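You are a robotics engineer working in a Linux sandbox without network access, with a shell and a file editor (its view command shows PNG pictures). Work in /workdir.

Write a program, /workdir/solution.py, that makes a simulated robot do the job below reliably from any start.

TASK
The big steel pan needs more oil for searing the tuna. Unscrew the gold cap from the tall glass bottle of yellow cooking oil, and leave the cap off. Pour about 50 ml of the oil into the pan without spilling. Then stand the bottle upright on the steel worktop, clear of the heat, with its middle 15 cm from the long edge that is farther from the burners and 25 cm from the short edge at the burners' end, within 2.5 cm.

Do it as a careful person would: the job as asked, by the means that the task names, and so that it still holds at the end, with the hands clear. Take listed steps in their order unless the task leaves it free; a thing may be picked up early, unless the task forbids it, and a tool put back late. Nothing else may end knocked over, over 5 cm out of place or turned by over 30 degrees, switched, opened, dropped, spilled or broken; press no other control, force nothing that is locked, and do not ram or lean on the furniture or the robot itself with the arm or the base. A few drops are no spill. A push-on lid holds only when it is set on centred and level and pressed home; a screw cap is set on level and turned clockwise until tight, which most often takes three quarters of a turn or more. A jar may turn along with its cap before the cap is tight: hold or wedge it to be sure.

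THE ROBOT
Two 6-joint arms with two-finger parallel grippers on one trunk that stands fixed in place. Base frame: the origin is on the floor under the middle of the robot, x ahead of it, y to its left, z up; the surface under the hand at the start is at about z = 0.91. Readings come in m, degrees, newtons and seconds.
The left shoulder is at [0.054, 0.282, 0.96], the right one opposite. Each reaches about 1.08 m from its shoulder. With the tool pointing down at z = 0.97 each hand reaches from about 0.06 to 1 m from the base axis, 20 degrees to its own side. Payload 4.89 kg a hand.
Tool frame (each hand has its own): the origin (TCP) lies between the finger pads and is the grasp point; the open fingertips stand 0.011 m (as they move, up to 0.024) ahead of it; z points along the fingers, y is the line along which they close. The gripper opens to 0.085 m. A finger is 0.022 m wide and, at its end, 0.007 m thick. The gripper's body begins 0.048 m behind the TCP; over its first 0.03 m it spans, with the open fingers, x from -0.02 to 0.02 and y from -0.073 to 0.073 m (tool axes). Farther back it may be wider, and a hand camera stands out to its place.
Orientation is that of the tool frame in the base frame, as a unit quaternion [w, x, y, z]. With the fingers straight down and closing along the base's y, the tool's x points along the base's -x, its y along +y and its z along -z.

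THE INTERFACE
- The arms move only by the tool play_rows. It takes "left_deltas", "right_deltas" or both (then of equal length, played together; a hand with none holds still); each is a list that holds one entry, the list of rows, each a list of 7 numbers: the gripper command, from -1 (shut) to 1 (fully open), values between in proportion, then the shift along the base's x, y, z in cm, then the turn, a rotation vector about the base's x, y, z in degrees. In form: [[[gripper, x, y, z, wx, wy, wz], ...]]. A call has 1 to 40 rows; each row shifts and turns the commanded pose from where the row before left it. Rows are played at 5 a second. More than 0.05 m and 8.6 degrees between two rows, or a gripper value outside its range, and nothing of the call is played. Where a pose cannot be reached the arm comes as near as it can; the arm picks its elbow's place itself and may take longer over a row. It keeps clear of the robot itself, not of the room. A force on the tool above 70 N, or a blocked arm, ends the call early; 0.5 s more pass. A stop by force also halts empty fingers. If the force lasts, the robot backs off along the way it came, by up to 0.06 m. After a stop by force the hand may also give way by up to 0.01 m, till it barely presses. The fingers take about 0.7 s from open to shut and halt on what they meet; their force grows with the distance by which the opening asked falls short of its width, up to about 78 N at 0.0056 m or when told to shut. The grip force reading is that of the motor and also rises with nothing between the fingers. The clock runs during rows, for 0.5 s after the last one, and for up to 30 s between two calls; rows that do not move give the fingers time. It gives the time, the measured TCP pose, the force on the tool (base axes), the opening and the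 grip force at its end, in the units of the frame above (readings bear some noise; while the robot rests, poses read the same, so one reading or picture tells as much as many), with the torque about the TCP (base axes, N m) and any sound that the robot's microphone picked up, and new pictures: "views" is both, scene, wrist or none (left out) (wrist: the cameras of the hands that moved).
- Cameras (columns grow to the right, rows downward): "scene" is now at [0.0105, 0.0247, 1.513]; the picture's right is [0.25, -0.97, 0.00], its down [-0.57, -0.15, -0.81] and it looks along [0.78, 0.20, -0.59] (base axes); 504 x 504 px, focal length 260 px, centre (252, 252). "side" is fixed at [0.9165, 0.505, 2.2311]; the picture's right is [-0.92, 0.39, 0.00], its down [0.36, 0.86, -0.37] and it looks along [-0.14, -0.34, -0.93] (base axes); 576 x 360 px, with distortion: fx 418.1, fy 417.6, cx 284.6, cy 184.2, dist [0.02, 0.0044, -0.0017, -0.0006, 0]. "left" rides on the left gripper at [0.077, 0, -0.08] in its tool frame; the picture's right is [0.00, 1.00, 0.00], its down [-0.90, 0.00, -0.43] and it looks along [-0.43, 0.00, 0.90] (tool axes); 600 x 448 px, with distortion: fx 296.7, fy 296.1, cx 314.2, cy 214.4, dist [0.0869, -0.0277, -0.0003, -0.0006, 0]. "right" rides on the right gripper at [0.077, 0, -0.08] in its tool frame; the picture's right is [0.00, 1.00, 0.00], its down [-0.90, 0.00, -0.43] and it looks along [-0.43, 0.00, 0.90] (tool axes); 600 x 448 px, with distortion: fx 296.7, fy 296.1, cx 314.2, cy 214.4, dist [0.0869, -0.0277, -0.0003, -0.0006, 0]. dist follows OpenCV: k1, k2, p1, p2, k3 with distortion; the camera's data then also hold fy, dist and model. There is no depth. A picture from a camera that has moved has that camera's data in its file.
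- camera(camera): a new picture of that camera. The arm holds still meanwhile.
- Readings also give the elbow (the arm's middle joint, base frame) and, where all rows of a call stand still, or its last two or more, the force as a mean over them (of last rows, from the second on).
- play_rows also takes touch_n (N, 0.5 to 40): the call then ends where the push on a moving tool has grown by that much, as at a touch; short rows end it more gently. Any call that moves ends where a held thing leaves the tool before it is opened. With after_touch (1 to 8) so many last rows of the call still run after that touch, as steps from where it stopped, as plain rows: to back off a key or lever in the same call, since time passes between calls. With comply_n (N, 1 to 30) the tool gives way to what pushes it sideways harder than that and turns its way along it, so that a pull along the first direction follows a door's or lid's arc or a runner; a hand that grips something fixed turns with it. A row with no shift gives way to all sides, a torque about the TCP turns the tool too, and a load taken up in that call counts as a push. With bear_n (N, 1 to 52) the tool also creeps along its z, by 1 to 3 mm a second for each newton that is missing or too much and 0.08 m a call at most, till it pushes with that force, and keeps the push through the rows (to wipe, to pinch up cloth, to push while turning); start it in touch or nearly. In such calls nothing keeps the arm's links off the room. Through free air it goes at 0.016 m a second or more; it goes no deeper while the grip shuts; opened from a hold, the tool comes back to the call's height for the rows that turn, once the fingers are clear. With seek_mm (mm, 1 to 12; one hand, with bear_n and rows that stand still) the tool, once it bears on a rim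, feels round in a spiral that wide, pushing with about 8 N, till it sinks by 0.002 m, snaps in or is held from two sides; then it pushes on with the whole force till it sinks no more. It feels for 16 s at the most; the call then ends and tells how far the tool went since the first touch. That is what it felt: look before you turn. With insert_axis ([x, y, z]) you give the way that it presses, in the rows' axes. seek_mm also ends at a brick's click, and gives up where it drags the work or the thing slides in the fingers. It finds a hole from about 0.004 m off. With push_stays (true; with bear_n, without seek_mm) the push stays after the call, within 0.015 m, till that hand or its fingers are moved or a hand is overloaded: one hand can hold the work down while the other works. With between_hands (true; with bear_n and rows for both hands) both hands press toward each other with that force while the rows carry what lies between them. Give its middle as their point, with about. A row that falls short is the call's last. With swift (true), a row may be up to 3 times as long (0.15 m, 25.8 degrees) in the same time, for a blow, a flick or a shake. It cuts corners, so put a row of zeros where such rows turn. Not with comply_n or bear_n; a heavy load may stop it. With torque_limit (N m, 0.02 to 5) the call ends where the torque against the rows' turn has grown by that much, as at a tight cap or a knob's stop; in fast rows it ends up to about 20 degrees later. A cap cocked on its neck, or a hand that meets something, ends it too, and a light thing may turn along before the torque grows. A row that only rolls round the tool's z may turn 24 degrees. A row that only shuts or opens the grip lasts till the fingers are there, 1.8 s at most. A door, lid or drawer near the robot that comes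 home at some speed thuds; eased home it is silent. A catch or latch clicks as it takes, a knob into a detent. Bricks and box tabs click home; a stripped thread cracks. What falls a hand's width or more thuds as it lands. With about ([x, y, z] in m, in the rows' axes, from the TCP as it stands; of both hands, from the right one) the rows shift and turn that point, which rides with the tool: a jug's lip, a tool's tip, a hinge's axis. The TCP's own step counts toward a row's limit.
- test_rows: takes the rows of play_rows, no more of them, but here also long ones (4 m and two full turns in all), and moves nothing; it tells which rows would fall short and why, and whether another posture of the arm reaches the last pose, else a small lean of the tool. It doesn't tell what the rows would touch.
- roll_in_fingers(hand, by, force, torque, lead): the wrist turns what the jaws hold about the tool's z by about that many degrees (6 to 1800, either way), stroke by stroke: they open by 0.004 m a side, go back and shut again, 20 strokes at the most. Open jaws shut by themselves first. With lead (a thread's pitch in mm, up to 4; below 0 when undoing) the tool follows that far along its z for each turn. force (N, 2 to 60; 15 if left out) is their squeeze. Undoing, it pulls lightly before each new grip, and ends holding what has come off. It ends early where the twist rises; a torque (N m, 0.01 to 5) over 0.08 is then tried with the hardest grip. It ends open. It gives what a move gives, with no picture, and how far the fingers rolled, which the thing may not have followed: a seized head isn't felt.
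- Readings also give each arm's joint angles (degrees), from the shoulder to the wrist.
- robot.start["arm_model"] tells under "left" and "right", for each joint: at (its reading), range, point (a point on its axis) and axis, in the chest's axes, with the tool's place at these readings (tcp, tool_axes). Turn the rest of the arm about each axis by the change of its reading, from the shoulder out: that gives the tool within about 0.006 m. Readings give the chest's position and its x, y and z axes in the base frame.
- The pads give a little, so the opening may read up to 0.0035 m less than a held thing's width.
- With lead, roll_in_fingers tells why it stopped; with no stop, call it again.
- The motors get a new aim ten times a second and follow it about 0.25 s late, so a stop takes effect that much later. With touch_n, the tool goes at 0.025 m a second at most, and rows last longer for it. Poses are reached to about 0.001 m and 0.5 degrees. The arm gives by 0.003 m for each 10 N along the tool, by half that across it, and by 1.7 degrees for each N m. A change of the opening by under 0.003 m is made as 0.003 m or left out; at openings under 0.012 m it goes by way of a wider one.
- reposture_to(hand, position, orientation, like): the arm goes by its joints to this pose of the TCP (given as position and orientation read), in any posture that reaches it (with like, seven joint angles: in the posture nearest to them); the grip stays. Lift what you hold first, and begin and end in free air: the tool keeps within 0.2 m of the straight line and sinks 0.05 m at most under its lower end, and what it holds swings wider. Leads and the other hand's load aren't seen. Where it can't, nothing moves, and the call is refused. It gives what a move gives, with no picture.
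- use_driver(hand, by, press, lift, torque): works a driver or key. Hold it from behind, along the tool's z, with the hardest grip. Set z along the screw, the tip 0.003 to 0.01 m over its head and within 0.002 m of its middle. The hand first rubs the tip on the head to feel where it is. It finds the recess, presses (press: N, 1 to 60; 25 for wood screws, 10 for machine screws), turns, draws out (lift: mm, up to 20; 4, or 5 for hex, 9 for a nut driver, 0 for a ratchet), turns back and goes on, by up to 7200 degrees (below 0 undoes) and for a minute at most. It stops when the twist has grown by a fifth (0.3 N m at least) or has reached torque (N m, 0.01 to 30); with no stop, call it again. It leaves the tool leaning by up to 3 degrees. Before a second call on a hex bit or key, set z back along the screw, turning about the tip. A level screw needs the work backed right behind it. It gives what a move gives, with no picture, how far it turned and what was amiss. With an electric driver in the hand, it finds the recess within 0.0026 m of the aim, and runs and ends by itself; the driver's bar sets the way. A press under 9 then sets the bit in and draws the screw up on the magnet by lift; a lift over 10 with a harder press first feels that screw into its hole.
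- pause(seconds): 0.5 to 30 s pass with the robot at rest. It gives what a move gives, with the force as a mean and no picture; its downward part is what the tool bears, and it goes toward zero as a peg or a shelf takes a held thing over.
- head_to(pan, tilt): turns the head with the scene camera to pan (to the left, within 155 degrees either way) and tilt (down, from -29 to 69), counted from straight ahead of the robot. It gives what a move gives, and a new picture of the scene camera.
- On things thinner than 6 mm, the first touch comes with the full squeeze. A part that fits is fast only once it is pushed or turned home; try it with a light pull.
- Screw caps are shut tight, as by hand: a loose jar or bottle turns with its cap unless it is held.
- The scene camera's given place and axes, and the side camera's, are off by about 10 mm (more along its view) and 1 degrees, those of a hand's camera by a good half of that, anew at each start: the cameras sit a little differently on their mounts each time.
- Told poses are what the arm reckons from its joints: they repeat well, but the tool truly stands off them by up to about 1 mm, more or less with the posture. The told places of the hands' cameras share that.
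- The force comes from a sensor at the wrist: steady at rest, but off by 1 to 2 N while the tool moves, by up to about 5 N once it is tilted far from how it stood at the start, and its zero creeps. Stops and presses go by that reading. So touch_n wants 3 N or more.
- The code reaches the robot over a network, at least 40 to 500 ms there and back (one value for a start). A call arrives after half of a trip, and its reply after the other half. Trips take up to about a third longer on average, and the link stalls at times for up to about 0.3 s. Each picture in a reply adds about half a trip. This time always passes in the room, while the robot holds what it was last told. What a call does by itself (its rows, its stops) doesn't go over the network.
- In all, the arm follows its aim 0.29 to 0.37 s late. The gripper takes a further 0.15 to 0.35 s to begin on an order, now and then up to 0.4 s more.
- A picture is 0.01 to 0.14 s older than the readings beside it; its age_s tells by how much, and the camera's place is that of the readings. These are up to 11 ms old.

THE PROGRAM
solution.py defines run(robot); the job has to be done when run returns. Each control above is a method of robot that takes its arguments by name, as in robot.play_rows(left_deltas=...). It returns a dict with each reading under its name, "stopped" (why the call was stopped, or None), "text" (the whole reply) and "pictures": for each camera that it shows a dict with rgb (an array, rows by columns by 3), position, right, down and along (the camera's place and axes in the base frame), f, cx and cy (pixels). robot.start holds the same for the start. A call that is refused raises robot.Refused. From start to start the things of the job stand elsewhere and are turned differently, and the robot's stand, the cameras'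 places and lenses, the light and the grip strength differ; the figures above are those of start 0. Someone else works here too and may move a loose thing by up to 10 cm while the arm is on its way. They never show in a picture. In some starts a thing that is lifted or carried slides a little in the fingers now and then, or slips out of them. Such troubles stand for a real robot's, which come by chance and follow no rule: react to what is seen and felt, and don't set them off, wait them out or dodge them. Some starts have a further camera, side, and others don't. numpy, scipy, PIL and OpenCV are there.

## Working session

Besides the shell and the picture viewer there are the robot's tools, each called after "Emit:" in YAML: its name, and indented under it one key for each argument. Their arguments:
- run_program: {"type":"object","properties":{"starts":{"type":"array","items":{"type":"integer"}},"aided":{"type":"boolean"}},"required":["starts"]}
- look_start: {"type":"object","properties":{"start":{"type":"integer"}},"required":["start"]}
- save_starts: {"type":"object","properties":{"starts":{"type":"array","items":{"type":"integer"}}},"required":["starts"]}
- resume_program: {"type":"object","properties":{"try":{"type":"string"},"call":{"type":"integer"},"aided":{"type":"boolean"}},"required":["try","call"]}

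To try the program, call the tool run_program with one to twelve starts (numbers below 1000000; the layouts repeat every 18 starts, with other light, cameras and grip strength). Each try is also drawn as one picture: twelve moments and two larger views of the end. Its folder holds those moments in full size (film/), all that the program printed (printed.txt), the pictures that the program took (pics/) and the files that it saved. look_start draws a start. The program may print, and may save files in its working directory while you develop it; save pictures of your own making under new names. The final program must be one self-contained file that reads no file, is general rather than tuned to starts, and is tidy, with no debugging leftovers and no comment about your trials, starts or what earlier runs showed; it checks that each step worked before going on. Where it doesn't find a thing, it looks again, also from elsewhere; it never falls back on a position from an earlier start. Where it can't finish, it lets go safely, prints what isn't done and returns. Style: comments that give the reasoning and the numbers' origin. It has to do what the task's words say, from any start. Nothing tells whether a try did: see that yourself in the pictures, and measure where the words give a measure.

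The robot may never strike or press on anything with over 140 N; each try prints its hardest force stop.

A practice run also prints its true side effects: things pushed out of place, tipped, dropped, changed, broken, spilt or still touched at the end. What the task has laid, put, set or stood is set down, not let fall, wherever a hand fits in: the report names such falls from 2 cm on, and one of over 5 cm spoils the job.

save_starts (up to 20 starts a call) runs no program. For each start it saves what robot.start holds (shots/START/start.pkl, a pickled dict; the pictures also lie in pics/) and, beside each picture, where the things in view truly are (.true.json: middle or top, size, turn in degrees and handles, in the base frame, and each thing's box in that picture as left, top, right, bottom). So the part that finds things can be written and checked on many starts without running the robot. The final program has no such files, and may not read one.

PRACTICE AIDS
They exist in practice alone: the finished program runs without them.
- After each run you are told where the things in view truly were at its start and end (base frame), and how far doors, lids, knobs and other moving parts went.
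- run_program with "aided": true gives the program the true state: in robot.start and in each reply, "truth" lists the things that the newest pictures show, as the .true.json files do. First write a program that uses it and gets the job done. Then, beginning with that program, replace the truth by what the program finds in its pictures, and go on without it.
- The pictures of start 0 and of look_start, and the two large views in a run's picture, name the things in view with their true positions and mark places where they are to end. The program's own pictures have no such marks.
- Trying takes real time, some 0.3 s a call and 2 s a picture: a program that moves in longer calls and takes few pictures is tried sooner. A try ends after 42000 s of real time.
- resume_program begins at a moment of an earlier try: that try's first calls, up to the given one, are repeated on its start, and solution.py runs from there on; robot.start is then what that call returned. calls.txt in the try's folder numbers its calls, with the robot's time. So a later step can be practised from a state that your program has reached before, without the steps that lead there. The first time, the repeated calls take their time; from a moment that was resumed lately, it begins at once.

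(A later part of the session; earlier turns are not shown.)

View /workdir/tmp/a.png

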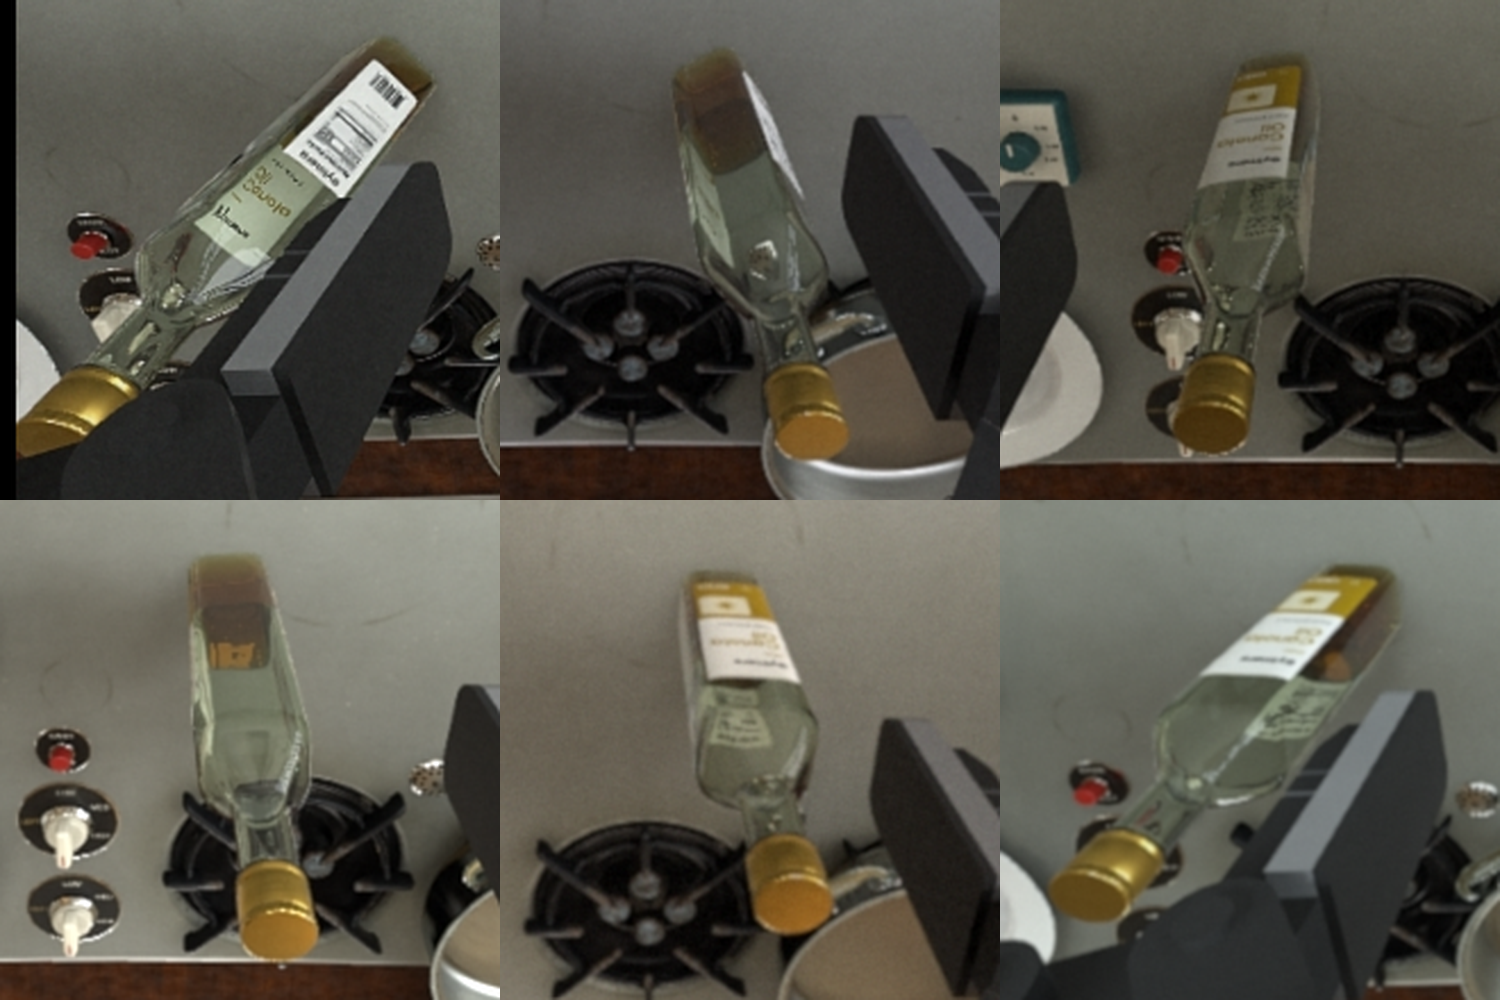

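```bash
cd /workdir && mkdir -p dev && cat > dev/explib.py <<'EOF'
import numpy as np, pickle, json
from scipy.spatial.transform import Rotation as Rot, Slerp
np.set_printoptions(precision=4, suppress=True, linewidth=200)
Z = np.array([0, 0, 1.0])
def rotv(axis, deg):
    axis = np.asarray(axis, float)
    return Rot.from_rotvec(axis / np.linalg.norm(axis) * np.radians(deg)).as_matrix()
def hd(h): return np.array([np.cos(np.radians(h)), np.sin(np.radians(h)), 0])
def aim(h, p):
    z = hd(h) * np.cos(np.radians(p)) - Z * np.sin(np.radians(p)); y = hd(h + 90)
    return np.c_[np.cross(y, z), y, z]
class Bot:
    def __init__(s, robot):
        s.r = robot; s.now = robot.start; s.log = []
        s.grip = {h: (1.0 if robot.start[h + '_finger_gap'] > 0.08 else -1.0) for h in ('left', 'right')}
    def call(s, name, **k):
        o = getattr(s.r, name)(**k)
        if 'left_position' in o or 'right_position' in o: s.now = {**s.now, **o}
        s.log.append((name, {a: b for a, b in k.items()}, {a: b for a, b in o.items() if a != 'pictures'}))
        if o.get('stopped'): print('STOPPED', name, o['stopped'])
        return o
    def save(s): pickle.dump(s.log, open('log.pkl', 'wb'))
    def pose(s, h):
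        q = s.now[h + '_orientation']
        return np.array(s.now[h + '_position']), Rot.from_quat([*q[1:], q[0]]).as_matrix()
    def rows(s, h, way, v=0.04, w=8):
        p0, R0 = s.pose(h); out = []
        for p, R in way:
            p = np.array(p, float)
            d = p - p0; r = Rot.from_matrix(R @ R0.T).as_rotvec(degrees=True)
            n = int(max(1, np.ceil(np.linalg.norm(d) / v), np.ceil(np.linalg.norm(r) / w)))
            out += [[s.grip[h], *(d * 100 / n), *(r / n)]] * n
            p0, R0 = p, R
        return [[float(x) for x in r] for r in out]
    def play(s, h, rows, **k):
        for i in range(0, len(rows), 40):
            o = s.call('play_rows', **{h + '_deltas': [rows[i:i + 40]]}, **k)
            if o['stopped']: break
        return o
    def go(s, h, *way, v=0.04, w=8, **k):
        o = s.play(h, s.rows(h, way, v, w), **k)
        p, R = s.pose(h)
        print('go', h, p, 'err', p - way[-1][0], round(np.degrees(Rot.from_matrix(R @ way[-1][1].T).magnitude()), 2), s.now[h + '_joint angles'], s.now[h + '_ft_force'], s.now[h + '_ft_torque'], 't', s.now['time'])
        return o
    def jaws(s, h, g, n=1):
        s.grip[h] = g
        o = s.play(h, [[g, 0, 0, 0, 0, 0, 0]] * n)
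        print('jaws', h, o[h + '_finger_gap'], o[h + '_grip_force'], o[h + '_ft_force'], o[h + '_ft_torque'])
        return o
    def pic(s, c): return s.call('camera', camera=c)
def thing(o, name):
    t = o['truth']
    if isinstance(t, dict): t = t.get('things', t)
    return [x for x in t if name in x['name']][0]
EOF
cat > dev/e1.py <<'EOF'
def run(robot):
    b = Bot(robot)
    try: main(b)
    finally: b.save()
def main(b):
    print(b.now['truth'])
    t = thing(b.now, 'bottle'); c = np.array(t['centre']); c[2] = 0.91
    h = (t['yaw'] + 85) % 90 - 85
    R = aim(h, 25); g = c + Z * 0.12 - hd(h) * 0.004
    pre = g - hd(h) * 0.13
    b.go('left', ([*pre[:2], 1.25], R), (pre, R))
    print(b.pic('left')['text']); b.pic('scene')
    b.go('left', (g, R), touch_n=5)
    b.pic('left')
    b.jaws('left', -1, 2)
    D = aim(0, 90)
    b.go('right', ([c[0] + 0.077, c[1], 1.30], D)); b.pic('right')
    b.go('right', ([c[0], c[1], 1.26], D)); o = b.pic('right')
    l = np.array(thing(o, 'lid')['centre']); print(o['truth'])
    b.go('right', ([l[0], l[1], 1.206], D), touch_n=5); b.pic('right')
    o = b.call('roll_in_fingers', hand='right', by=-900, force=40, torque=2.0, lead=-3)
    print(o['text'])
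    o = b.pic('right'); print(o['truth']); b.pic('scene')
    print(b.call('pause', seconds=1)['text'])
EOF
cat dev/explib.py dev/e1.py > solution.py
```

```text
(no output)
```

Emit:
run_program:
  starts: [0]
  aided: true

```text
start 0: the program ran to its end; ended at 50 s after 16 calls; force stops 0; side effects: oil bottle is still touched; oil bottle/cap is still touched; picture: runs/002_start0/film.png
truly, at the start (base frame, m): canola oil bottle middle [0.595, 0.002, 1.054], turned 33.0 degrees; saute pan middle [0.992, 0.256, 0.993], turned 38.0 degrees; island back strip top [0.42, -0.38, 0.91], turned 90.0 degrees; lid middle [0.595, 0.002, 1.191], turned 33.0 degrees
truly, at the end (base frame, m): canola oil bottle middle [0.596, 0.002, 1.054], turned 33.0 degrees; saute pan middle [0.992, 0.256, 0.993], turned 38.0 degrees; island back strip top [0.42, -0.38, 0.91], turned 90.0 degrees; lid middle [0.595, 0.002, 1.199], turned 33.0 degrees; burner grate middle [0.907, -0.063, 0.92], turned 91.0 degrees; pilot igniter button middle [0.758, -0.275, 0.923], slid to -0.0 (shut 0.0, open 0.005); drip bowl middle [0.907, -0.063, 0.893], turned 90.0 degrees; left burner knob middle [0.845, -0.275, 0.926], turned to 0.0 degrees (shut 0.0, open 180.0); timer dial middle [0.63, -0.374, 0.941], turned to 0.0 degrees (shut 0.0, open 240.0); burner grate middle [0.907, 0.221, 0.92], turned 90.0 degrees; drip bowl middle [0.907, 0.221, 0.893], turned 90.0 degrees; kitchen timer middle [0.63, -0.4, 0.921], turned 90.0 degrees; timer start button middle [0.646, -0.429, 0.934], slid to -0.0 (shut 0.0, open 0.002)
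truly, parts that move: pilot igniter button slides from 0 (shut) to 5 (open) mm: -0 at the start, -0 to -0 on the way, -0 at the end; left burner knob turns from 0 (shut) to 180 (open) degrees: 0 at the start, 0 to 0 on the way, 0 at the end; timer dial turns from 0 (shut) to 240 (open) degrees: 0 at the start, 0 to 0 on the way, 0 at the end; timer start button slides from 0 (shut) to 2 (open) mm: -0 at the start, -0 to -0 on the way, -0 at the end
38]]}, {'name': 'island back strip', 'top': [0.42, -0.38, 0.91], 'size': [1.48, 0.23], 'yaw': 90.0}, {'name': 'lid', 'centre': [0.595, 0.002, 1.199], 'size': [0.033, 0.033, 0.02], 'yaw': 33.0, 'tilt': 0, 'foot_top_z': [1.189, 1.21]}, {'name': 'burner grate', 'centre': [0.907, -0.063, 0.92], 'size': [0.242, 0.242, 0.024], 'yaw': 91.0, 'tilt': 0, 'foot_top_z': [0.908, 0.932]}, {'name': 'pilot igniter button', 'centre': [0.758, -0.275, 0.923], 'moves': 'slides', 'axis': [0.0, 0.0, -1.0], 'now': -0.0, 'shut_open': [0.0, 0.005]}, {'name': 'drip bowl', 'centre': [0.907, -0.063, 0.893], 'size': [0.228, 0.228, 0.025], 'yaw': 90.0, 'tilt': 0, 'foot_top_z': [0.881, 0.906]}, {'name': 'left burner knob', 'centre': [0.845, -0.275, 0.926], 'handles': [[0.845, -0.275, 0.937]], 'moves': 'turns', 'axis': [0.0, 0.0, 1.0], 'pivot': [0.845, -0.275, 0.914], 'now': 0.0, 'shut_open': [0.0, 180.0]}, {'name': 'timer dial', 'centre': [0.63, -0.374, 0.941], 'handles': [[0.63, -0.374, 0.942]], 'moves': 'turns', 'axis': [0.0, 0.0, -1.0], 'pivot': [0.63, -0.374, 0.932], 'now': 0.0, 'shut_open': [0.0, 240.0]}, {'name': 'burner grate', 'centre': [0.907, 0.221, 0.92], 'size': [0.242, 0.242, 0.024], 'yaw': 90.0, 'tilt': 0, 'foot_top_z': [0.908, 0.932]}, {'name': 'drip bowl', 'centre': [0.907, 0.221, 0.893], 'size': [0.228, 0.228, 0.025], 'yaw': 90.0, 'tilt':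 0, 'foot_top_z': [0.881, 0.906]}, {'name': 'kitchen timer', 'centre': [0.63, -0.4, 0.921], 'size': [0.12, 0.084, 0.022], 'yaw': 90.0, 'tilt': 0, 'foot_top_z': [0.91, 0.932]}, {'name': 'timer start button', 'centre': [0.646, -0.429, 0.934], 'moves': 'slides', 'axis': [0.0, 0.0, -1.0], 'now': -0.0, 'shut_open': [0.0, 0.002]}]
time: 49.8
left_position: [0.5933, 0.0052, 1.0301]
left_orientation: [0.473, 0.404, 0.741, -0.255]
left_ft_force: [-2.4, -0.6, 2.4]
left_mean force: [-2.43, -0.56, 2.41]
left_ft_torque: [0.2, 0.01, 0.33]
left_finger_gap: 0.0615
left_grip_force: 76.1
left_joint angles: [12.7, 21.5, 0.0, 120.0, 198.5, 50.8, -22.6]
left_elbow: [0.2098, 0.379, 1.3551]
right_position: [0.5961, 0.0014, 1.2151]
right_orientation: [0.0, 1.0, 0.0, -0.002]
right_ft_force: [0.1, -0.1, -0.1]
right_mean force: [0.21, -0.07, -0.13]
right_ft_torque: [0.02, 0.01, -0.02]
right_finger_gap: 0.0324
right_grip_force: 77.8
right_joint angles: [26.8, 27.5, 0.0, 44.6, 71.9, 89.9, -153.2]
right_elbow: [0.232, -0.3252, 1.3371]
chest position: [0.0001, -0.0001, 0.96]
chest axes: [[1.0, 0.0, 0.0], [0.0, 1.0, 0.0], [0.0, 0.0, 1.0]]
head pan, tilt: [14.4, 36.3]
```

```bash
cd /workdir && ls -R runs/002_start0 && cut -c1-400 runs/002_start0/printed.txt | grep -v "^chest\|elbow\|^head" | head -60; cat runs/002_start0/calls.txt
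```

```text
runs/002_start0:
calls.txt
film
film.png
log.pkl
pics
printed.txt
solution.py

runs/002_start0/film:
00_0s.png
01_5s.png
02_5s.png
03_11s.png
04_17s.png
05_17s.png
06_22s.png
07_22s.png
08_47s.png
09_48s.png
10_48s.png
11_50s.png

runs/002_start0/pics:
000_left.json
000_left.png
000_right.json
000_right.png
000_scene.json
000_scene.png
000_side.json
000_side.png
002_left.json
002_left.png
003_scene.json
003_scene.png
006_left.json
006_left.png
010_right.json
010_right.png
012_right.json
012_right.png
015_right.json
015_right.png
018_right.json
018_right.png
019_scene.json
019_scene.png
[{'name': 'canola oil bottle', 'centre': [0.595, 0.002, 1.054], 'size': [0.062, 0.062, 0.288], 'yaw': 33.0, 'tilt': 0, 'foot_top_z': [0.91, 1.198]}, {'name': 'saute pan', 'centre': [0.992, 0.256, 0.993], 'size': [0.55, 0.28, 0.123], 'yaw': 38.0, 'tilt': 0, 'foot_top_z': [0.932, 1.055], 'handles': [[1.128, 0.361, 1.038]]}, {'name': 'island back strip', 'top': [0.42, -0.38, 0.91], 'size': [1.48, 0.2
go left [0.5219 0.1135 1.0299] err [-0.0001 -0.0009 -0.0001] 0.19 [-1.9, 7.0, 0.0, 138.9, 194.1, 39.2, -34.7] [-2.4, -0.7, 2.8] [0.34, 0.04, 0.27] t 4.2
taken
go left [0.5936 0.0054 1.0298] err [ 0.0008  0.     -0.0002] 0.19 [12.7, 21.5, 0.0, 120.0, 198.4, 50.9, -22.3] [-2.6, -0.5, 2.5] [0.28, -0.01, 0.31] t 11.1
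jaws left 0.0615 75.8 [-3.3, 0.2, 3.8] [0.55, 0.13, 0.28]
go right [ 0.6163 -0.0153  1.3004] err [-0.0557 -0.0173  0.0004] 0.36 [24.8, 44.0, 0.0, 1.1, 45.5, 90.1, 24.9] [0.0, -0.4, 0.3] [0.07, -0.02, 0.01] t 16.7
go right [0.5949 0.0027 1.2595] err [-0.0001  0.0007 -0.0005] 0.34 [27.0, 31.3, 0.0, 31.6, 62.7, 90.1, 27.1] [0.5, -0.4, 0.4] [0.04, 0.05, 0.0] t 18.5
[{'name': 'canola oil bottle', 'centre': [0.596, 0.002, 1.054], 'size': [0.062, 0.062, 0.288], 'yaw': 33.0, 'tilt': 0, 'foot_top_z': [0.91, 1.198]}, {'name': 'saute pan', 'centre': [0.992, 0.256, 0.993], 'size': [0.55, 0.28, 0.123], 'yaw': 38.0, 'tilt': 0, 'foot_top_z': [0.932, 1.055], 'handles': [[1.128, 0.361, 1.038]]}, {'name': 'island back strip', 'top': [0.42, -0.38, 0.91], 'size': [1.48, 0.2
go right [0.5953 0.0015 1.2063] err [-0.0007 -0.0005  0.0003] 0.2 [26.9, 26.9, 0.0, 46.9, 73.6, 90.0, 27.0] [0.0, -0.3, 0.4] [0.05, 0.0, 0.01] t 22.0
STOPPED roll_in_fingers it has come off its thread and is still held
time: 47.1
left_position: [0.5933, 0.0052, 1.0301]
left_orientation: [0.473, 0.404, 0.741, -0.255]
left_ft_force: [-2.3, -0.5, 2.4]
left_ft_torque: [0.21, 0.04, 0.32]
left_finger_gap: 0.0615
left_grip_force: 76.2
left_joint angles: [12.7, 21.5, 0.0, 120.0, 198.5, 50.8, -22.6]
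right_position: [0.5961, 0.0014, 1.215]
right_orientation: [0.0, 1.0, 0.0, -0.002]
right_ft_force: [0.1, 0.0, 0.0]
right_ft_torque: [0.01, 0.01, -0.02]
right_finger_gap: 0.0324
right_grip_force: 77.6
right_joint angles: [26.8, 27.5, 0.0, 44.6, 71.9, 89.9, -153.2]
fingers rolled: -360.0
strokes: 3
stopped: it has come off its thread and is still held
[{'name': 'canola oil bottle', 'centre': [0.596, 0.002, 1.054], 'size': [0.062, 0.062, 0.288], 'yaw': 33.0, 'tilt': 0, 'foot_top_z': [0.91, 1.198]}, {'name': 'saute pan', 'centre': [0.992, 0.256, 0.993], 'size': [0.55, 0.28, 0.123], 'yaw': 38.0, 'tilt': 0, 'foot_top_z': [0.932, 1.055], 'handles': [[1.128, 0.361, 1.038]]}, {'name': 'island back strip', 'top': [0.42, -0.38, 0.91], 'size': [1.48, 0.2
time: 49.8
left_position: [0.5933, 0.0052, 1.0301]
left_orientation: [0.473, 0.404, 0.741, -0.255]
left_ft_force: [-2.4, -0.6, 2.4]
left_mean force: [-2.43, -0.56, 2.41]
left_ft_torque: [0.2, 0.01, 0.33]
left_finger_gap: 0.0615
left_grip_force: 76.1
left_joint angles: [12.7, 21.5, 0.0, 120.0, 198.5, 50.8, -22.6]
right_position: [0.5961, 0.0014, 1.2151]
right_orientation: [0.0, 1.0, 0.0, -0.002]
right_ft_force: [0.1, -0.1, -0.1]
right_mean force: [0.21, -0.07, -0.13]
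right_ft_torque: [0.02, 0.01, -0.02]
right_finger_gap: 0.0324
right_grip_force: 77.8
right_joint angles: [26.8, 27.5, 0.0, 44.6, 71.9, 89.9, -153.2]
1 4.2 s play_rows
2 4.5 s camera
3 4.9 s camera
4 11.1 s play_rows
5 11.4 s camera
6 14.2 s play_rows
7 16.7 s play_rows
8 17.0 s camera
9 18.5 s play_rows
10 18.8 s camera
11 22.0 s play_rows
12 22.3 s camera
13 47.1 s roll_in_fingers
14 47.4 s camera
15 47.9 s camera
16 49.8 s pause
```

View /workdir/runs/002_start0/film.png

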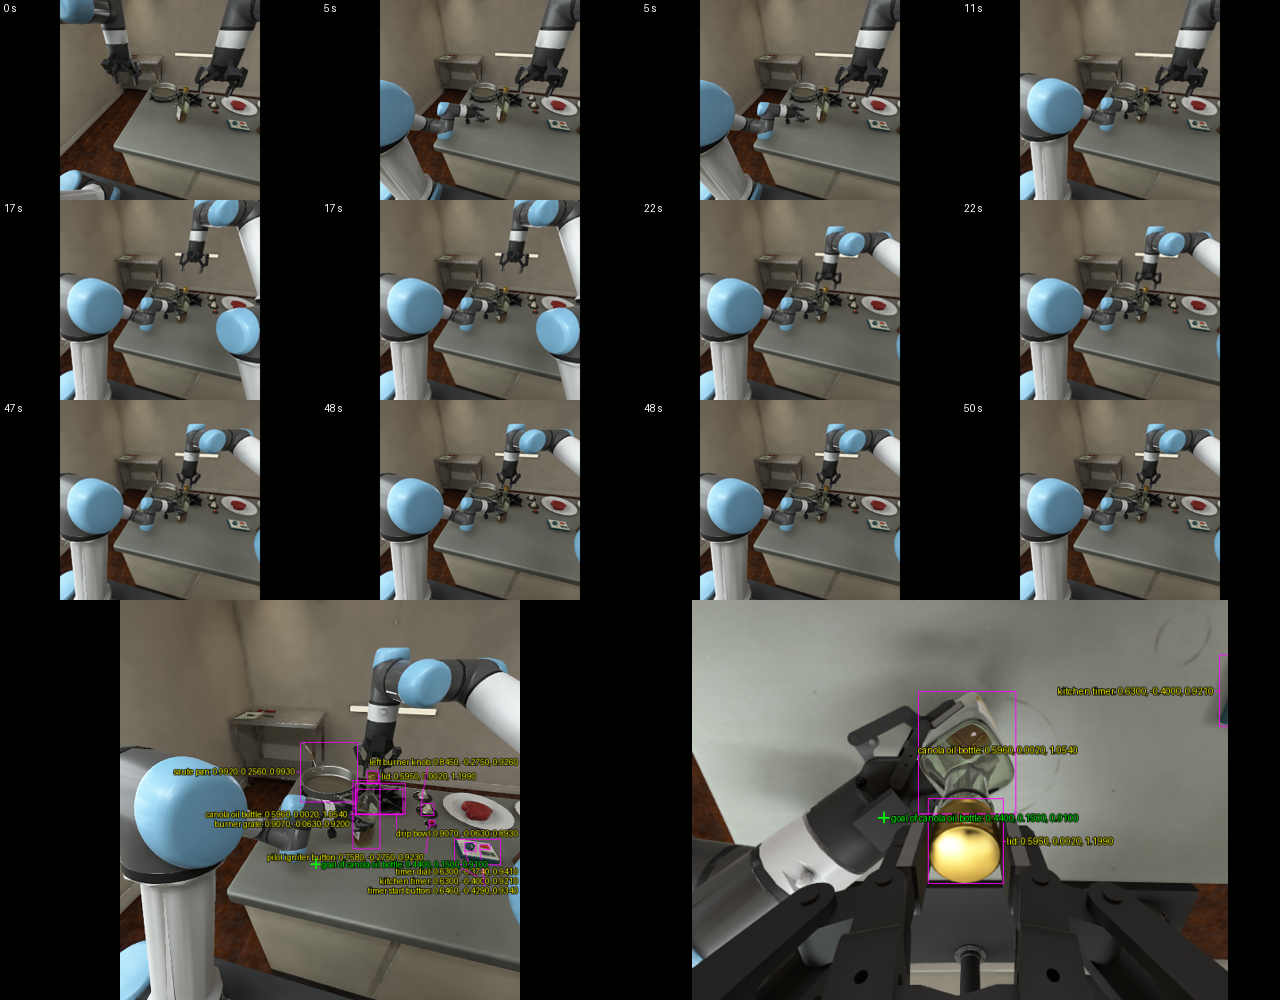

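```bash
cd /workdir && cat > dev/e2.py <<'EOF'
def run(robot):
    b = Bot(robot)
    try: main(b)
    finally: b.save()
def main(b):
    p, R = b.pose('right')
    b.go('right', (p + Z * 0.04, R), v=0.01)
    D = aim(90, 90)
    b.go('right', ([0.42, -0.25, 1.25], D), ([0.42, -0.25, 0.96], D))
    b.go('right', ([0.42, -0.25, 0.92], D), touch_n=4)
    b.jaws('right', 0.3); b.pic('right')
    b.go('right', ([0.42, -0.25, 1.1], D)); b.pic('right'); b.jaws('right', 1)
    b.go('right', ([0.66, -0.2, 1.25], aim(55, 55)))
    def weigh(s, tag=''):
        o = b.call('pause', seconds=s); print('W', tag, s, o['time'], o['left_mean force'], o['left_ft_torque'], o['right_mean force'], o['left_position'], o.get('sound'))
    p, R = b.pose('left'); mouth = R.T @ (np.array([0.596, 0.002, 1.198]) - p)
    b.go('left', (p + Z * 0.03, R), v=0.01)
    for s in (0.5, 0.5, 0.5, 0.5, 1, 1, 1, 1, 3, 3, 3, 3, 10, 10, 10): weigh(s)
    b.go('left', (p + Z * 0.13, R))
    U = aim(0, 25); d = 65; k = hd(d + 90)
    M = np.array([0.915, 0.2, 1.075]) - 0.03 * hd(d)
    def pose(t):
        Rt = rotv(k, t) @ U
        return M - Rt @ mouth, Rt
    q = pose(90)[0]
    b.go('left', ([q[0], q[1], 1.16], U)); weigh(3, 'up')
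    b.go('left', ([q[0], q[1], 1.09], pose(70)[1]), w=4)
    for t in range(70, 102, 2):
        P, Rt = pose(t); P[2] = max(P[2], 1.08)
        b.go('left', (P, Rt), w=0.5)
        weigh(2, t); weigh(2, t)
        if t in (70, 80, 86, 90, 94, 98): o = b.pic('right'); print(thing(o, 'bottle'))
        if t in (90,): b.pic('scene'); b.pic('left'); b.pic('side')
    for t in (90, 80, 70):
        P, Rt = pose(t); P[2] = max(P[2], 1.08)
        b.go('left', (P, Rt), w=4); weigh(3, t)
    b.go('left', ([q[0], q[1], 1.16], U), w=4); weigh(3, 'up')
    b.pic('right'); b.pic('side')
EOF
cat dev/explib.py dev/e2.py > solution.py
```

```text
(no output)
```

Emit:
resume_program:
  try: "002_start0"
  call: 16
  aided: true

```text
start 0: the program ran to its end; ended at 289 s after 96 calls; force stops 0; side effects: oil bottle is still touched; picture: runs/003_start0/film.png
truly, at the start (base frame, m): canola oil bottle middle [0.595, 0.002, 1.054], turned 33.0 degrees; saute pan middle [0.992, 0.256, 0.993], turned 38.0 degrees; island back strip top [0.42, -0.38, 0.91], turned 90.0 degrees; lid middle [0.595, 0.002, 1.191], turned 33.0 degrees
truly, at the end (base frame, m): canola oil bottle middle [0.832, 0.022, 1.178], turned 90.0 degrees; saute pan middle [0.992, 0.256, 0.993], turned 38.0 degrees; island back strip top [0.42, -0.38, 0.91], turned 90.0 degrees; burner grate middle [0.907, -0.063, 0.92], turned 91.0 degrees; drip bowl middle [0.907, -0.063, 0.893], turned 90.0 degrees; burner grate middle [0.907, 0.221, 0.92], turned 90.0 degrees; drip bowl middle [0.907, 0.221, 0.893], turned 90.0 degrees; pilot igniter button middle [0.758, -0.275, 0.923], slid to -0.0 (shut 0.0, open 0.005); timer dial middle [0.63, -0.374, 0.941], turned to 0.0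 degrees (shut 0.0, open 240.0); left burner knob middle [0.845, -0.275, 0.926], turned to 0.0 degrees (shut 0.0, open 180.0); kitchen timer middle [0.63, -0.4, 0.921], turned 90.0 degrees; timer start button middle [0.646, -0.429, 0.934], slid to -0.0 (shut 0.0, open 0.002); right burner knob middle [0.965, -0.275, 0.926], turned to 0.0 degrees (shut 0.0, open 180.0); lid middle [0.42, -0.249, 0.92], turned -64.0 degrees; pepper mill middle [0.61, -0.54, 1.0], turned 90.0 degrees
truly, parts that move: pilot igniter button slides from 0 (shut) to 5 (open) mm: -0 at the start, -0 to -0 on the way, -0 at the end; left burner knob turns from 0 (shut) to 180 (open) degrees: 0 at the start, 0 to 0 on the way, 0 at the end; timer dial turns from 0 (shut) to 240 (open) degrees: 0 at the start, 0 to 0 on the way, 0 at the end; timer start button slides from 0 (shut) to 2 (open) mm: -0 at the start, -0 to -0 on the way, -0 at the end; right burner knob turns from 0 (shut) to 180 (open) degrees: 0 at the start, 0 to 0 on the way, 0 at the end
-2.35] [0.36, 0.05, 0.36] [-1.14, 0.62, -1.3] [0.8284, 0.0233, 1.0893] None
{'name': 'canola oil bottle', 'centre': [0.839, 0.037, 1.087], 'size': [0.062, 0.062, 0.288], 'yaw': 163.0, 'tilt': 93, 'foot_top_z': [1.039, 1.136]}
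go left [0.8287 0.0236 1.0951] err [ 0.0001  0.0003 -0.0001] 0.4 [6.8, 39.8, 0.0, 80.8, 182.9, 46.1, 87.2] [-2.6, -1.1, -2.2] [0.31, 0.05, 0.34] t 242.9
W 96 2 245.7 [-2.67, -1.18, -1.84] [0.34, 0.07, 0.37] [-1.19, 0.57, -1.22] [0.8286, 0.0235, 1.0951] None
W 96 2 248.5 [-2.64, -1.19, -1.63] [0.34, 0.06, 0.37] [-1.23, 0.57, -1.19] [0.8285, 0.0235, 1.0952] None
go left [0.8289 0.024  1.1022] err [-0.0001 -0.0001  0.0012] 0.07 [6.6, 39.8, 0.0, 80.3, 183.1, 45.2, 89.0] [-2.7, -1.8, -1.3] [0.37, 0.08, 0.41] t 250.2
W 98 2 253.0 [-2.79, -1.68, -1.36] [0.36, 0.08, 0.43] [-1.23, 0.47, -1.22] [0.8289, 0.0239, 1.1021] None
W 98 2 255.8 [-2.79, -1.67, -1.28] [0.35, 0.06, 0.41] [-1.22, 0.46, -1.19] [0.8289, 0.0239, 1.1021] None
{'name': 'canola oil bottle', 'centre': [0.839, 0.037, 1.099], 'size': [0.062, 0.062, 0.288], 'yaw': 172.0, 'tilt': 97, 'foot_top_z': [1.04, 1.158]}
go left [0.829  0.0251 1.1065] err [-0.0004  0.0001 -0.0003] 0.21 [6.3, 40.1, 0.0, 79.9, 184.1, 43.7, 91.1] [-2.4, -1.4, -1.0] [0.38, 0.1, 0.36] t 258.2
W 100 2 261.0 [-2.49, -1.28, -0.78] [0.39, 0.1, 0.38] [-1.27, 0.39, -1.19] [0.829, 0.0251, 1.1065] None
W 100 2 263.8 [-2.52, -1.26, -0.75] [0.41, 0.1, 0.34] [-1.27, 0.42, -1.21] [0.829, 0.0251, 1.1065] None
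go left [0.828  0.022  1.0798] err [-0.0001 -0.0003 -0.0002] 0.23 [7.7, 39.4, 0.0, 81.7, 180.8, 49.4, 80.5] [-3.0, -1.2, -0.4] [0.42, 0.07, 0.39] t 265.2
W 90 3 269.0 [-2.92, -1.22, -0.68] [0.4, 0.04, 0.4] [-1.27, 0.47, -1.15] [0.8279, 0.0223, 1.0795] None
go left [0.8294 0.0237 1.0808] err [ 0.0004 -0.0004  0.0008] 0.41 [9.2, 37.2, 0.0, 81.8, 175.6, 56.1, 71.2] [-3.2, -1.2, -0.9] [0.36, -0.01, 0.39] t 270.5
W 80 3 274.3 [-3.09, -1.26, -1.27] [0.35, -0.04, 0.37] [-1.18, 0.51, -1.12] [0.8294, 0.0237, 1.0806] None
go left [0.832  0.0311 1.0791] err [-0.      0.0005 -0.0009] 0.56 [10.1, 36.1, 0.0, 82.3, 174.2, 61.9, 62.6] [-3.3, -1.4, -1.3] [0.31, -0.05, 0.4] t 275.8
W 70 3 279.6 [-3.11, -1.34, -1.35] [0.32, -0.04, 0.38] [-1.08, 0.6, -1.2] [0.8321, 0.0309, 1.0794] None
go left [0.8285 0.0219 1.1602] err [ 0.0004 -0.0004  0.0002] 0.23 [24.6, 36.0, 0.0, 73.3, 171.9, 112.4, 11.1] [-4.0, -1.6, -3.2] [0.09, -0.17, 0.2] t 284.1
W up 3 287.9 [-3.8, -1.49, -3.24] [0.08, -0.17, 0.2] [-1.08, 0.36, -1.11] [0.8285, 0.0216, 1.1602] None
```

```bash
cd /workdir; grep -v "^go left\|^{" runs/003_start0/printed.txt | cut -c1-150 | sed -e 's/\[0.8[0-9]*, [0-9. ,]*\] None//' | head -66; ls runs/003_start0/pics/*.png; cat > dev/mont.py <<'EOF'
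import sys
from PIL import Image
out,cols,w=sys.argv[1],int(sys.argv[2]),int(sys.argv[3]); fs=sys.argv[4:]
ims=[Image.open(f).convert('RGB') for f in fs]
ims=[im.resize((w,int(im.height*w/im.width)),Image.LANCZOS) for im in ims]
h=min(max(im.height for im in ims), ims[0].height)
M=Image.new('RGB',(w*cols,h*((len(ims)+cols-1)//cols)))
for i,im in enumerate(ims):
    im.thumbnail((w,h)); M.paste(im,(w*(i%cols),h*(i//cols)))
M.save(out)
EOF
python3 dev/mont.py tmp/a.png 3 600 $(ls runs/003_start0/pics/*.png | tail -13 | grep -v scene)
```

```text
go right [0.5959 0.0016 1.2555] err [0.     0.0002 0.0003] 0.0 [26.8, 30.7, 0.0, 33.2, 63.7, 89.9, -153.2] [-0.2, -0.5, 0.0] [0.07, -0.03, -0.02] t 51
go right [ 0.419  -0.2507  0.9588] err [-0.001  -0.0007 -0.0012] 0.2 [5.5, -10.3, 0.0, 127.3, 117.1, 89.9, -84.7] [0.1, -0.1, 0.8] [0.01, 0.0, 0.0] t 
STOPPED play_rows stopped in row 1 (right hand): the force on the tool changed by as much as was asked; the commanded pose now lies on the row's line,
go right [ 0.4201 -0.2508  0.9464] err [ 0.0001 -0.0008  0.0264] 0.2 [5.5, -9.3, 0.0, 128.4, 119.2, 89.9, -84.8] [0.2, 0.0, 1.0] [0.03, 0.04, 0.0] t 5
jaws right 0.0555 0.2 [0.2, -0.2, 0.3] [0.05, 0.03, -0.01]
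go right [ 0.4193 -0.2496  1.1004] err [-0.0007  0.0004  0.0004] 0.3 [5.6, -16.1, 0.0, 109.9, 94.0, 89.9, -84.6] [-0.1, -0.3, 0.0] [0.05, -0.02, -0.02
jaws right 0.0852 0.1 [-0.1, -0.2, 0.3] [0.03, -0.02, -0.01]
go right [ 0.66   -0.1995  1.2501] err [0.     0.0005 0.0001] 0.35 [-3.1, 4.1, 0.0, 81.4, 105.4, 60.8, -52.9] [-1.2, 0.6, -1.4] [0.01, -0.21, -0.11] t
W  0.5 70.0 [-2.2, -0.88, -2.55] [0.32, 0.03, 0.26] [-1.09, 0.43, -1.29] [0.5931, 0.0055, 1.0598] None
W  0.5 71.3 [-2.18, -0.89, -2.54] [0.31, 0.02, 0.28] [-1.1, 0.43, -1.28] [0.5931, 0.0055, 1.0598] None
W  0.5 72.7 [-2.16, -0.88, -2.53] [0.33, 0.01, 0.3] [-1.13, 0.42, -1.23] [0.5931, 0.0055, 1.0598] None
W  0.5 73.9 [-2.17, -0.9, -2.5] [0.33, 0.03, 0.27] [-1.08, 0.43, -1.23] [0.5931, 0.0055, 1.0598] None
W  1 75.8 [-2.18, -0.89, -2.46] [0.35, 0.03, 0.3] [-1.07, 0.4, -1.24] [0.5931, 0.0055, 1.0599] None
W  1 77.6 [-2.16, -0.92, -2.49] [0.33, 0.03, 0.26] [-1.05, 0.41, -1.26] [0.5931, 0.0055, 1.0598] None
W  1 79.3 [-2.17, -0.94, -2.52] [0.35, 0.03, 0.3] [-1.09, 0.42, -1.26] [0.5931, 0.0055, 1.0598] None
W  1 81.2 [-2.21, -0.98, -2.49] [0.36, 0.04, 0.28] [-1.08, 0.41, -1.25] [0.5931, 0.0055, 1.0598] None
W  3 85.0 [-2.24, -1.06, -2.55] [0.34, 0.02, 0.3] [-1.06, 0.42, -1.31] [0.5931, 0.0055, 1.0599] None
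W  3 88.8 [-2.24, -1.05, -2.59] [0.34, 0.0, 0.32] [-1.02, 0.43, -1.32] [0.5931, 0.0055, 1.0598] None
W  3 92.6 [-2.22, -1.09, -2.59] [0.34, 0.01, 0.32] [-1.03, 0.42, -1.27] [0.5931, 0.0055, 1.0599] None
W  3 96.5 [-2.23, -1.08, -2.56] [0.38, 0.04, 0.29] [-1.06, 0.46, -1.23] [0.5931, 0.0055, 1.0599] None
W  10 107.2 [-2.24, -1.11, -2.5] [0.35, 0.02, 0.31] [-1.04, 0.52, -1.26] [0.5931, 0.0055, 1.0599] None
W  10 118.0 [-2.23, -1.13, -2.52] [0.34, 0.02, 0.29] [-1.12, 0.59, -1.3] [0.5931, 0.0055, 1.0599] None
W  10 128.8 [-2.17, -1.02, -2.64] [0.31, 0.01, 0.29] [-1.19, 0.61, -1.42] [0.5931, 0.0055, 1.0598] None
W up 3 136.7 [-3.8, -1.4, -4.78] [0.05, -0.16, 0.19] [-1.24, 0.48, -1.2] 
W 70 2 145.3 [-2.99, -1.09, -3.25] [0.36, -0.11, 0.35] [-1.35, 0.55, -1.22] 
W 70 2 148.1 [-2.96, -1.09, -3.26] [0.37, -0.12, 0.34] [-1.37, 0.51, -1.22] 
W 72 2 153.3 [-2.71, -1.19, -3.03] [0.38, -0.09, 0.34] [-1.36, 0.52, -1.16] 
W 72 2 156.1 [-2.73, -1.18, -3.04] [0.39, -0.08, 0.34] [-1.38, 0.54, -1.16] 
W 74 2 160.9 [-2.89, -0.91, -2.99] [0.36, -0.08, 0.32] [-1.39, 0.6, -1.11] 
W 74 2 163.8 [-2.93, -0.88, -2.98] [0.38, -0.09, 0.34] [-1.39, 0.6, -1.09] 
W 76 2 168.3 [-2.72, -0.82, -2.8] [0.39, -0.03, 0.31] [-1.38, 0.58, -1.07] 
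W 76 2 171.1 [-2.72, -0.81, -2.8] [0.39, -0.04, 0.33] [-1.36, 0.65, -1.04] 
W 78 2 175.6 [-3.12, -0.76, -2.92] [0.38, -0.05, 0.34] [-1.35, 0.7, -1.06] 
W 78 2 178.4 [-3.14, -0.7, -2.92] [0.36, -0.08, 0.35] [-1.34, 0.63, -1.08] 
W 80 2 183.1 [-3.1, -0.98, -2.85] [0.36, -0.06, 0.35] [-1.33, 0.64, -1.07] 
W 80 2 185.9 [-3.04, -1.01, -2.88] [0.4, -0.05, 0.37] [-1.38, 0.68, -1.06] 
W 82 2 191.0 [-2.52, -1.05, -2.82] [0.38, 0.02, 0.28] [-1.38, 0.68, -1.04] 
W 82 2 193.8 [-2.48, -1.04, -2.85] [0.41, 0.02, 0.29] [-1.36, 0.66, -1.04] 
W 84 2 198.5 [-2.68, -1.03, -2.97] [0.34, -0.05, 0.34] [-1.33, 0.5, -1.06] 
W 84 2 201.3 [-2.71, -1.04, -2.92] [0.37, -0.03, 0.33] [-1.29, 0.49, -1.09] 
W 86 2 205.8 [-2.45, -1.08, -2.46] [0.42, 0.03, 0.3] [-1.26, 0.49, -1.07] 
W 86 2 208.7 [-2.49, -1.07, -2.44] [0.39, 0.0, 0.32] [-1.27, 0.48, -1.13] 
W 88 2 213.7 [-2.94, -1.11, -2.35] [0.42, 0.03, 0.37] [-1.23, 0.5, -1.16] 
W 88 2 216.5 [-2.95, -1.13, -2.36] [0.43, 0.03, 0.37] [-1.2, 0.49, -1.16] 
W 90 2 221.2 [-2.81, -0.74, -2.59] [0.33, 0.0, 0.33] [-1.17, 0.57, -1.21] 
W 90 2 224.0 [-2.82, -0.74, -2.59] [0.34, 0.0, 0.34] [-1.16, 0.53, -1.2] 
W 92 2 230.3 [-2.82, -1.1, -2.69] [0.37, 0.01, 0.37] [-1.17, 0.58, -1.23] 
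W 92 2 233.1 [-2.79, -1.06, -2.66] [0.35, 0.03, 0.32] [-1.15, 0.59, -1.23] 
W 94 2 237.8 [-2.84, -1.07, -2.52] [0.31, 0.01, 0.34] [-1.12, 0.61, -1.27] 
W 94 2 240.6 [-2.84, -1.08, -2.35] [0.36, 0.05, 0.36] [-1.14, 0.62, -1.3] 
W 96 2 245.7 [-2.67, -1.18, -1.84] [0.34, 0.07, 0.37] [-1.19, 0.57, -1.22] 
W 96 2 248.5 [-2.64, -1.19, -1.63] [0.34, 0.06, 0.37] [-1.23, 0.57, -1.19] 
W 98 2 253.0 [-2.79, -1.68, -1.36] [0.36, 0.08, 0.43] [-1.23, 0.47, -1.22] 
W 98 2 255.8 [-2.79, -1.67, -1.28] [0.35, 0.06, 0.41] [-1.22, 0.46, -1.19] 
W 100 2 261.0 [-2.49, -1.28, -0.78] [0.39, 0.1, 0.38] [-1.27, 0.39, -1.19] 
W 100 2 263.8 [-2.52, -1.26, -0.75] [0.41, 0.1, 0.34] [-1.27, 0.42, -1.21] 
W 90 3 269.0 [-2.92, -1.22, -0.68] [0.4, 0.04, 0.4] [-1.27, 0.47, -1.15] 
W 80 3 274.3 [-3.09, -1.26, -1.27] [0.35, -0.04, 0.37] [-1.18, 0.51, -1.12] 
W 70 3 279.6 [-3.11, -1.34, -1.35] [0.32, -0.04, 0.38] [-1.08, 0.6, -1.2] 
W up 3 287.9 [-3.8, -1.49, -3.24] [0.08, -0.17, 0.2] [-1.08, 0.36, -1.11] 
runs/003_start0/pics/027_right.png
runs/003_start0/pics/030_right.png
runs/003_start0/pics/066_right.png
runs/003_start0/pics/086_right.png
runs/003_start0/pics/098_right.png
runs/003_start0/pics/106_right.png
runs/003_start0/pics/107_scene.png
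runs/003_start0/pics/108_left.png
runs/003_start0/pics/109_side.png
runs/003_start0/pics/117_right.png
runs/003_start0/pics/125_right.png
runs/003_start0/pics/139_right.png
runs/003_start0/pics/140_side.png
```

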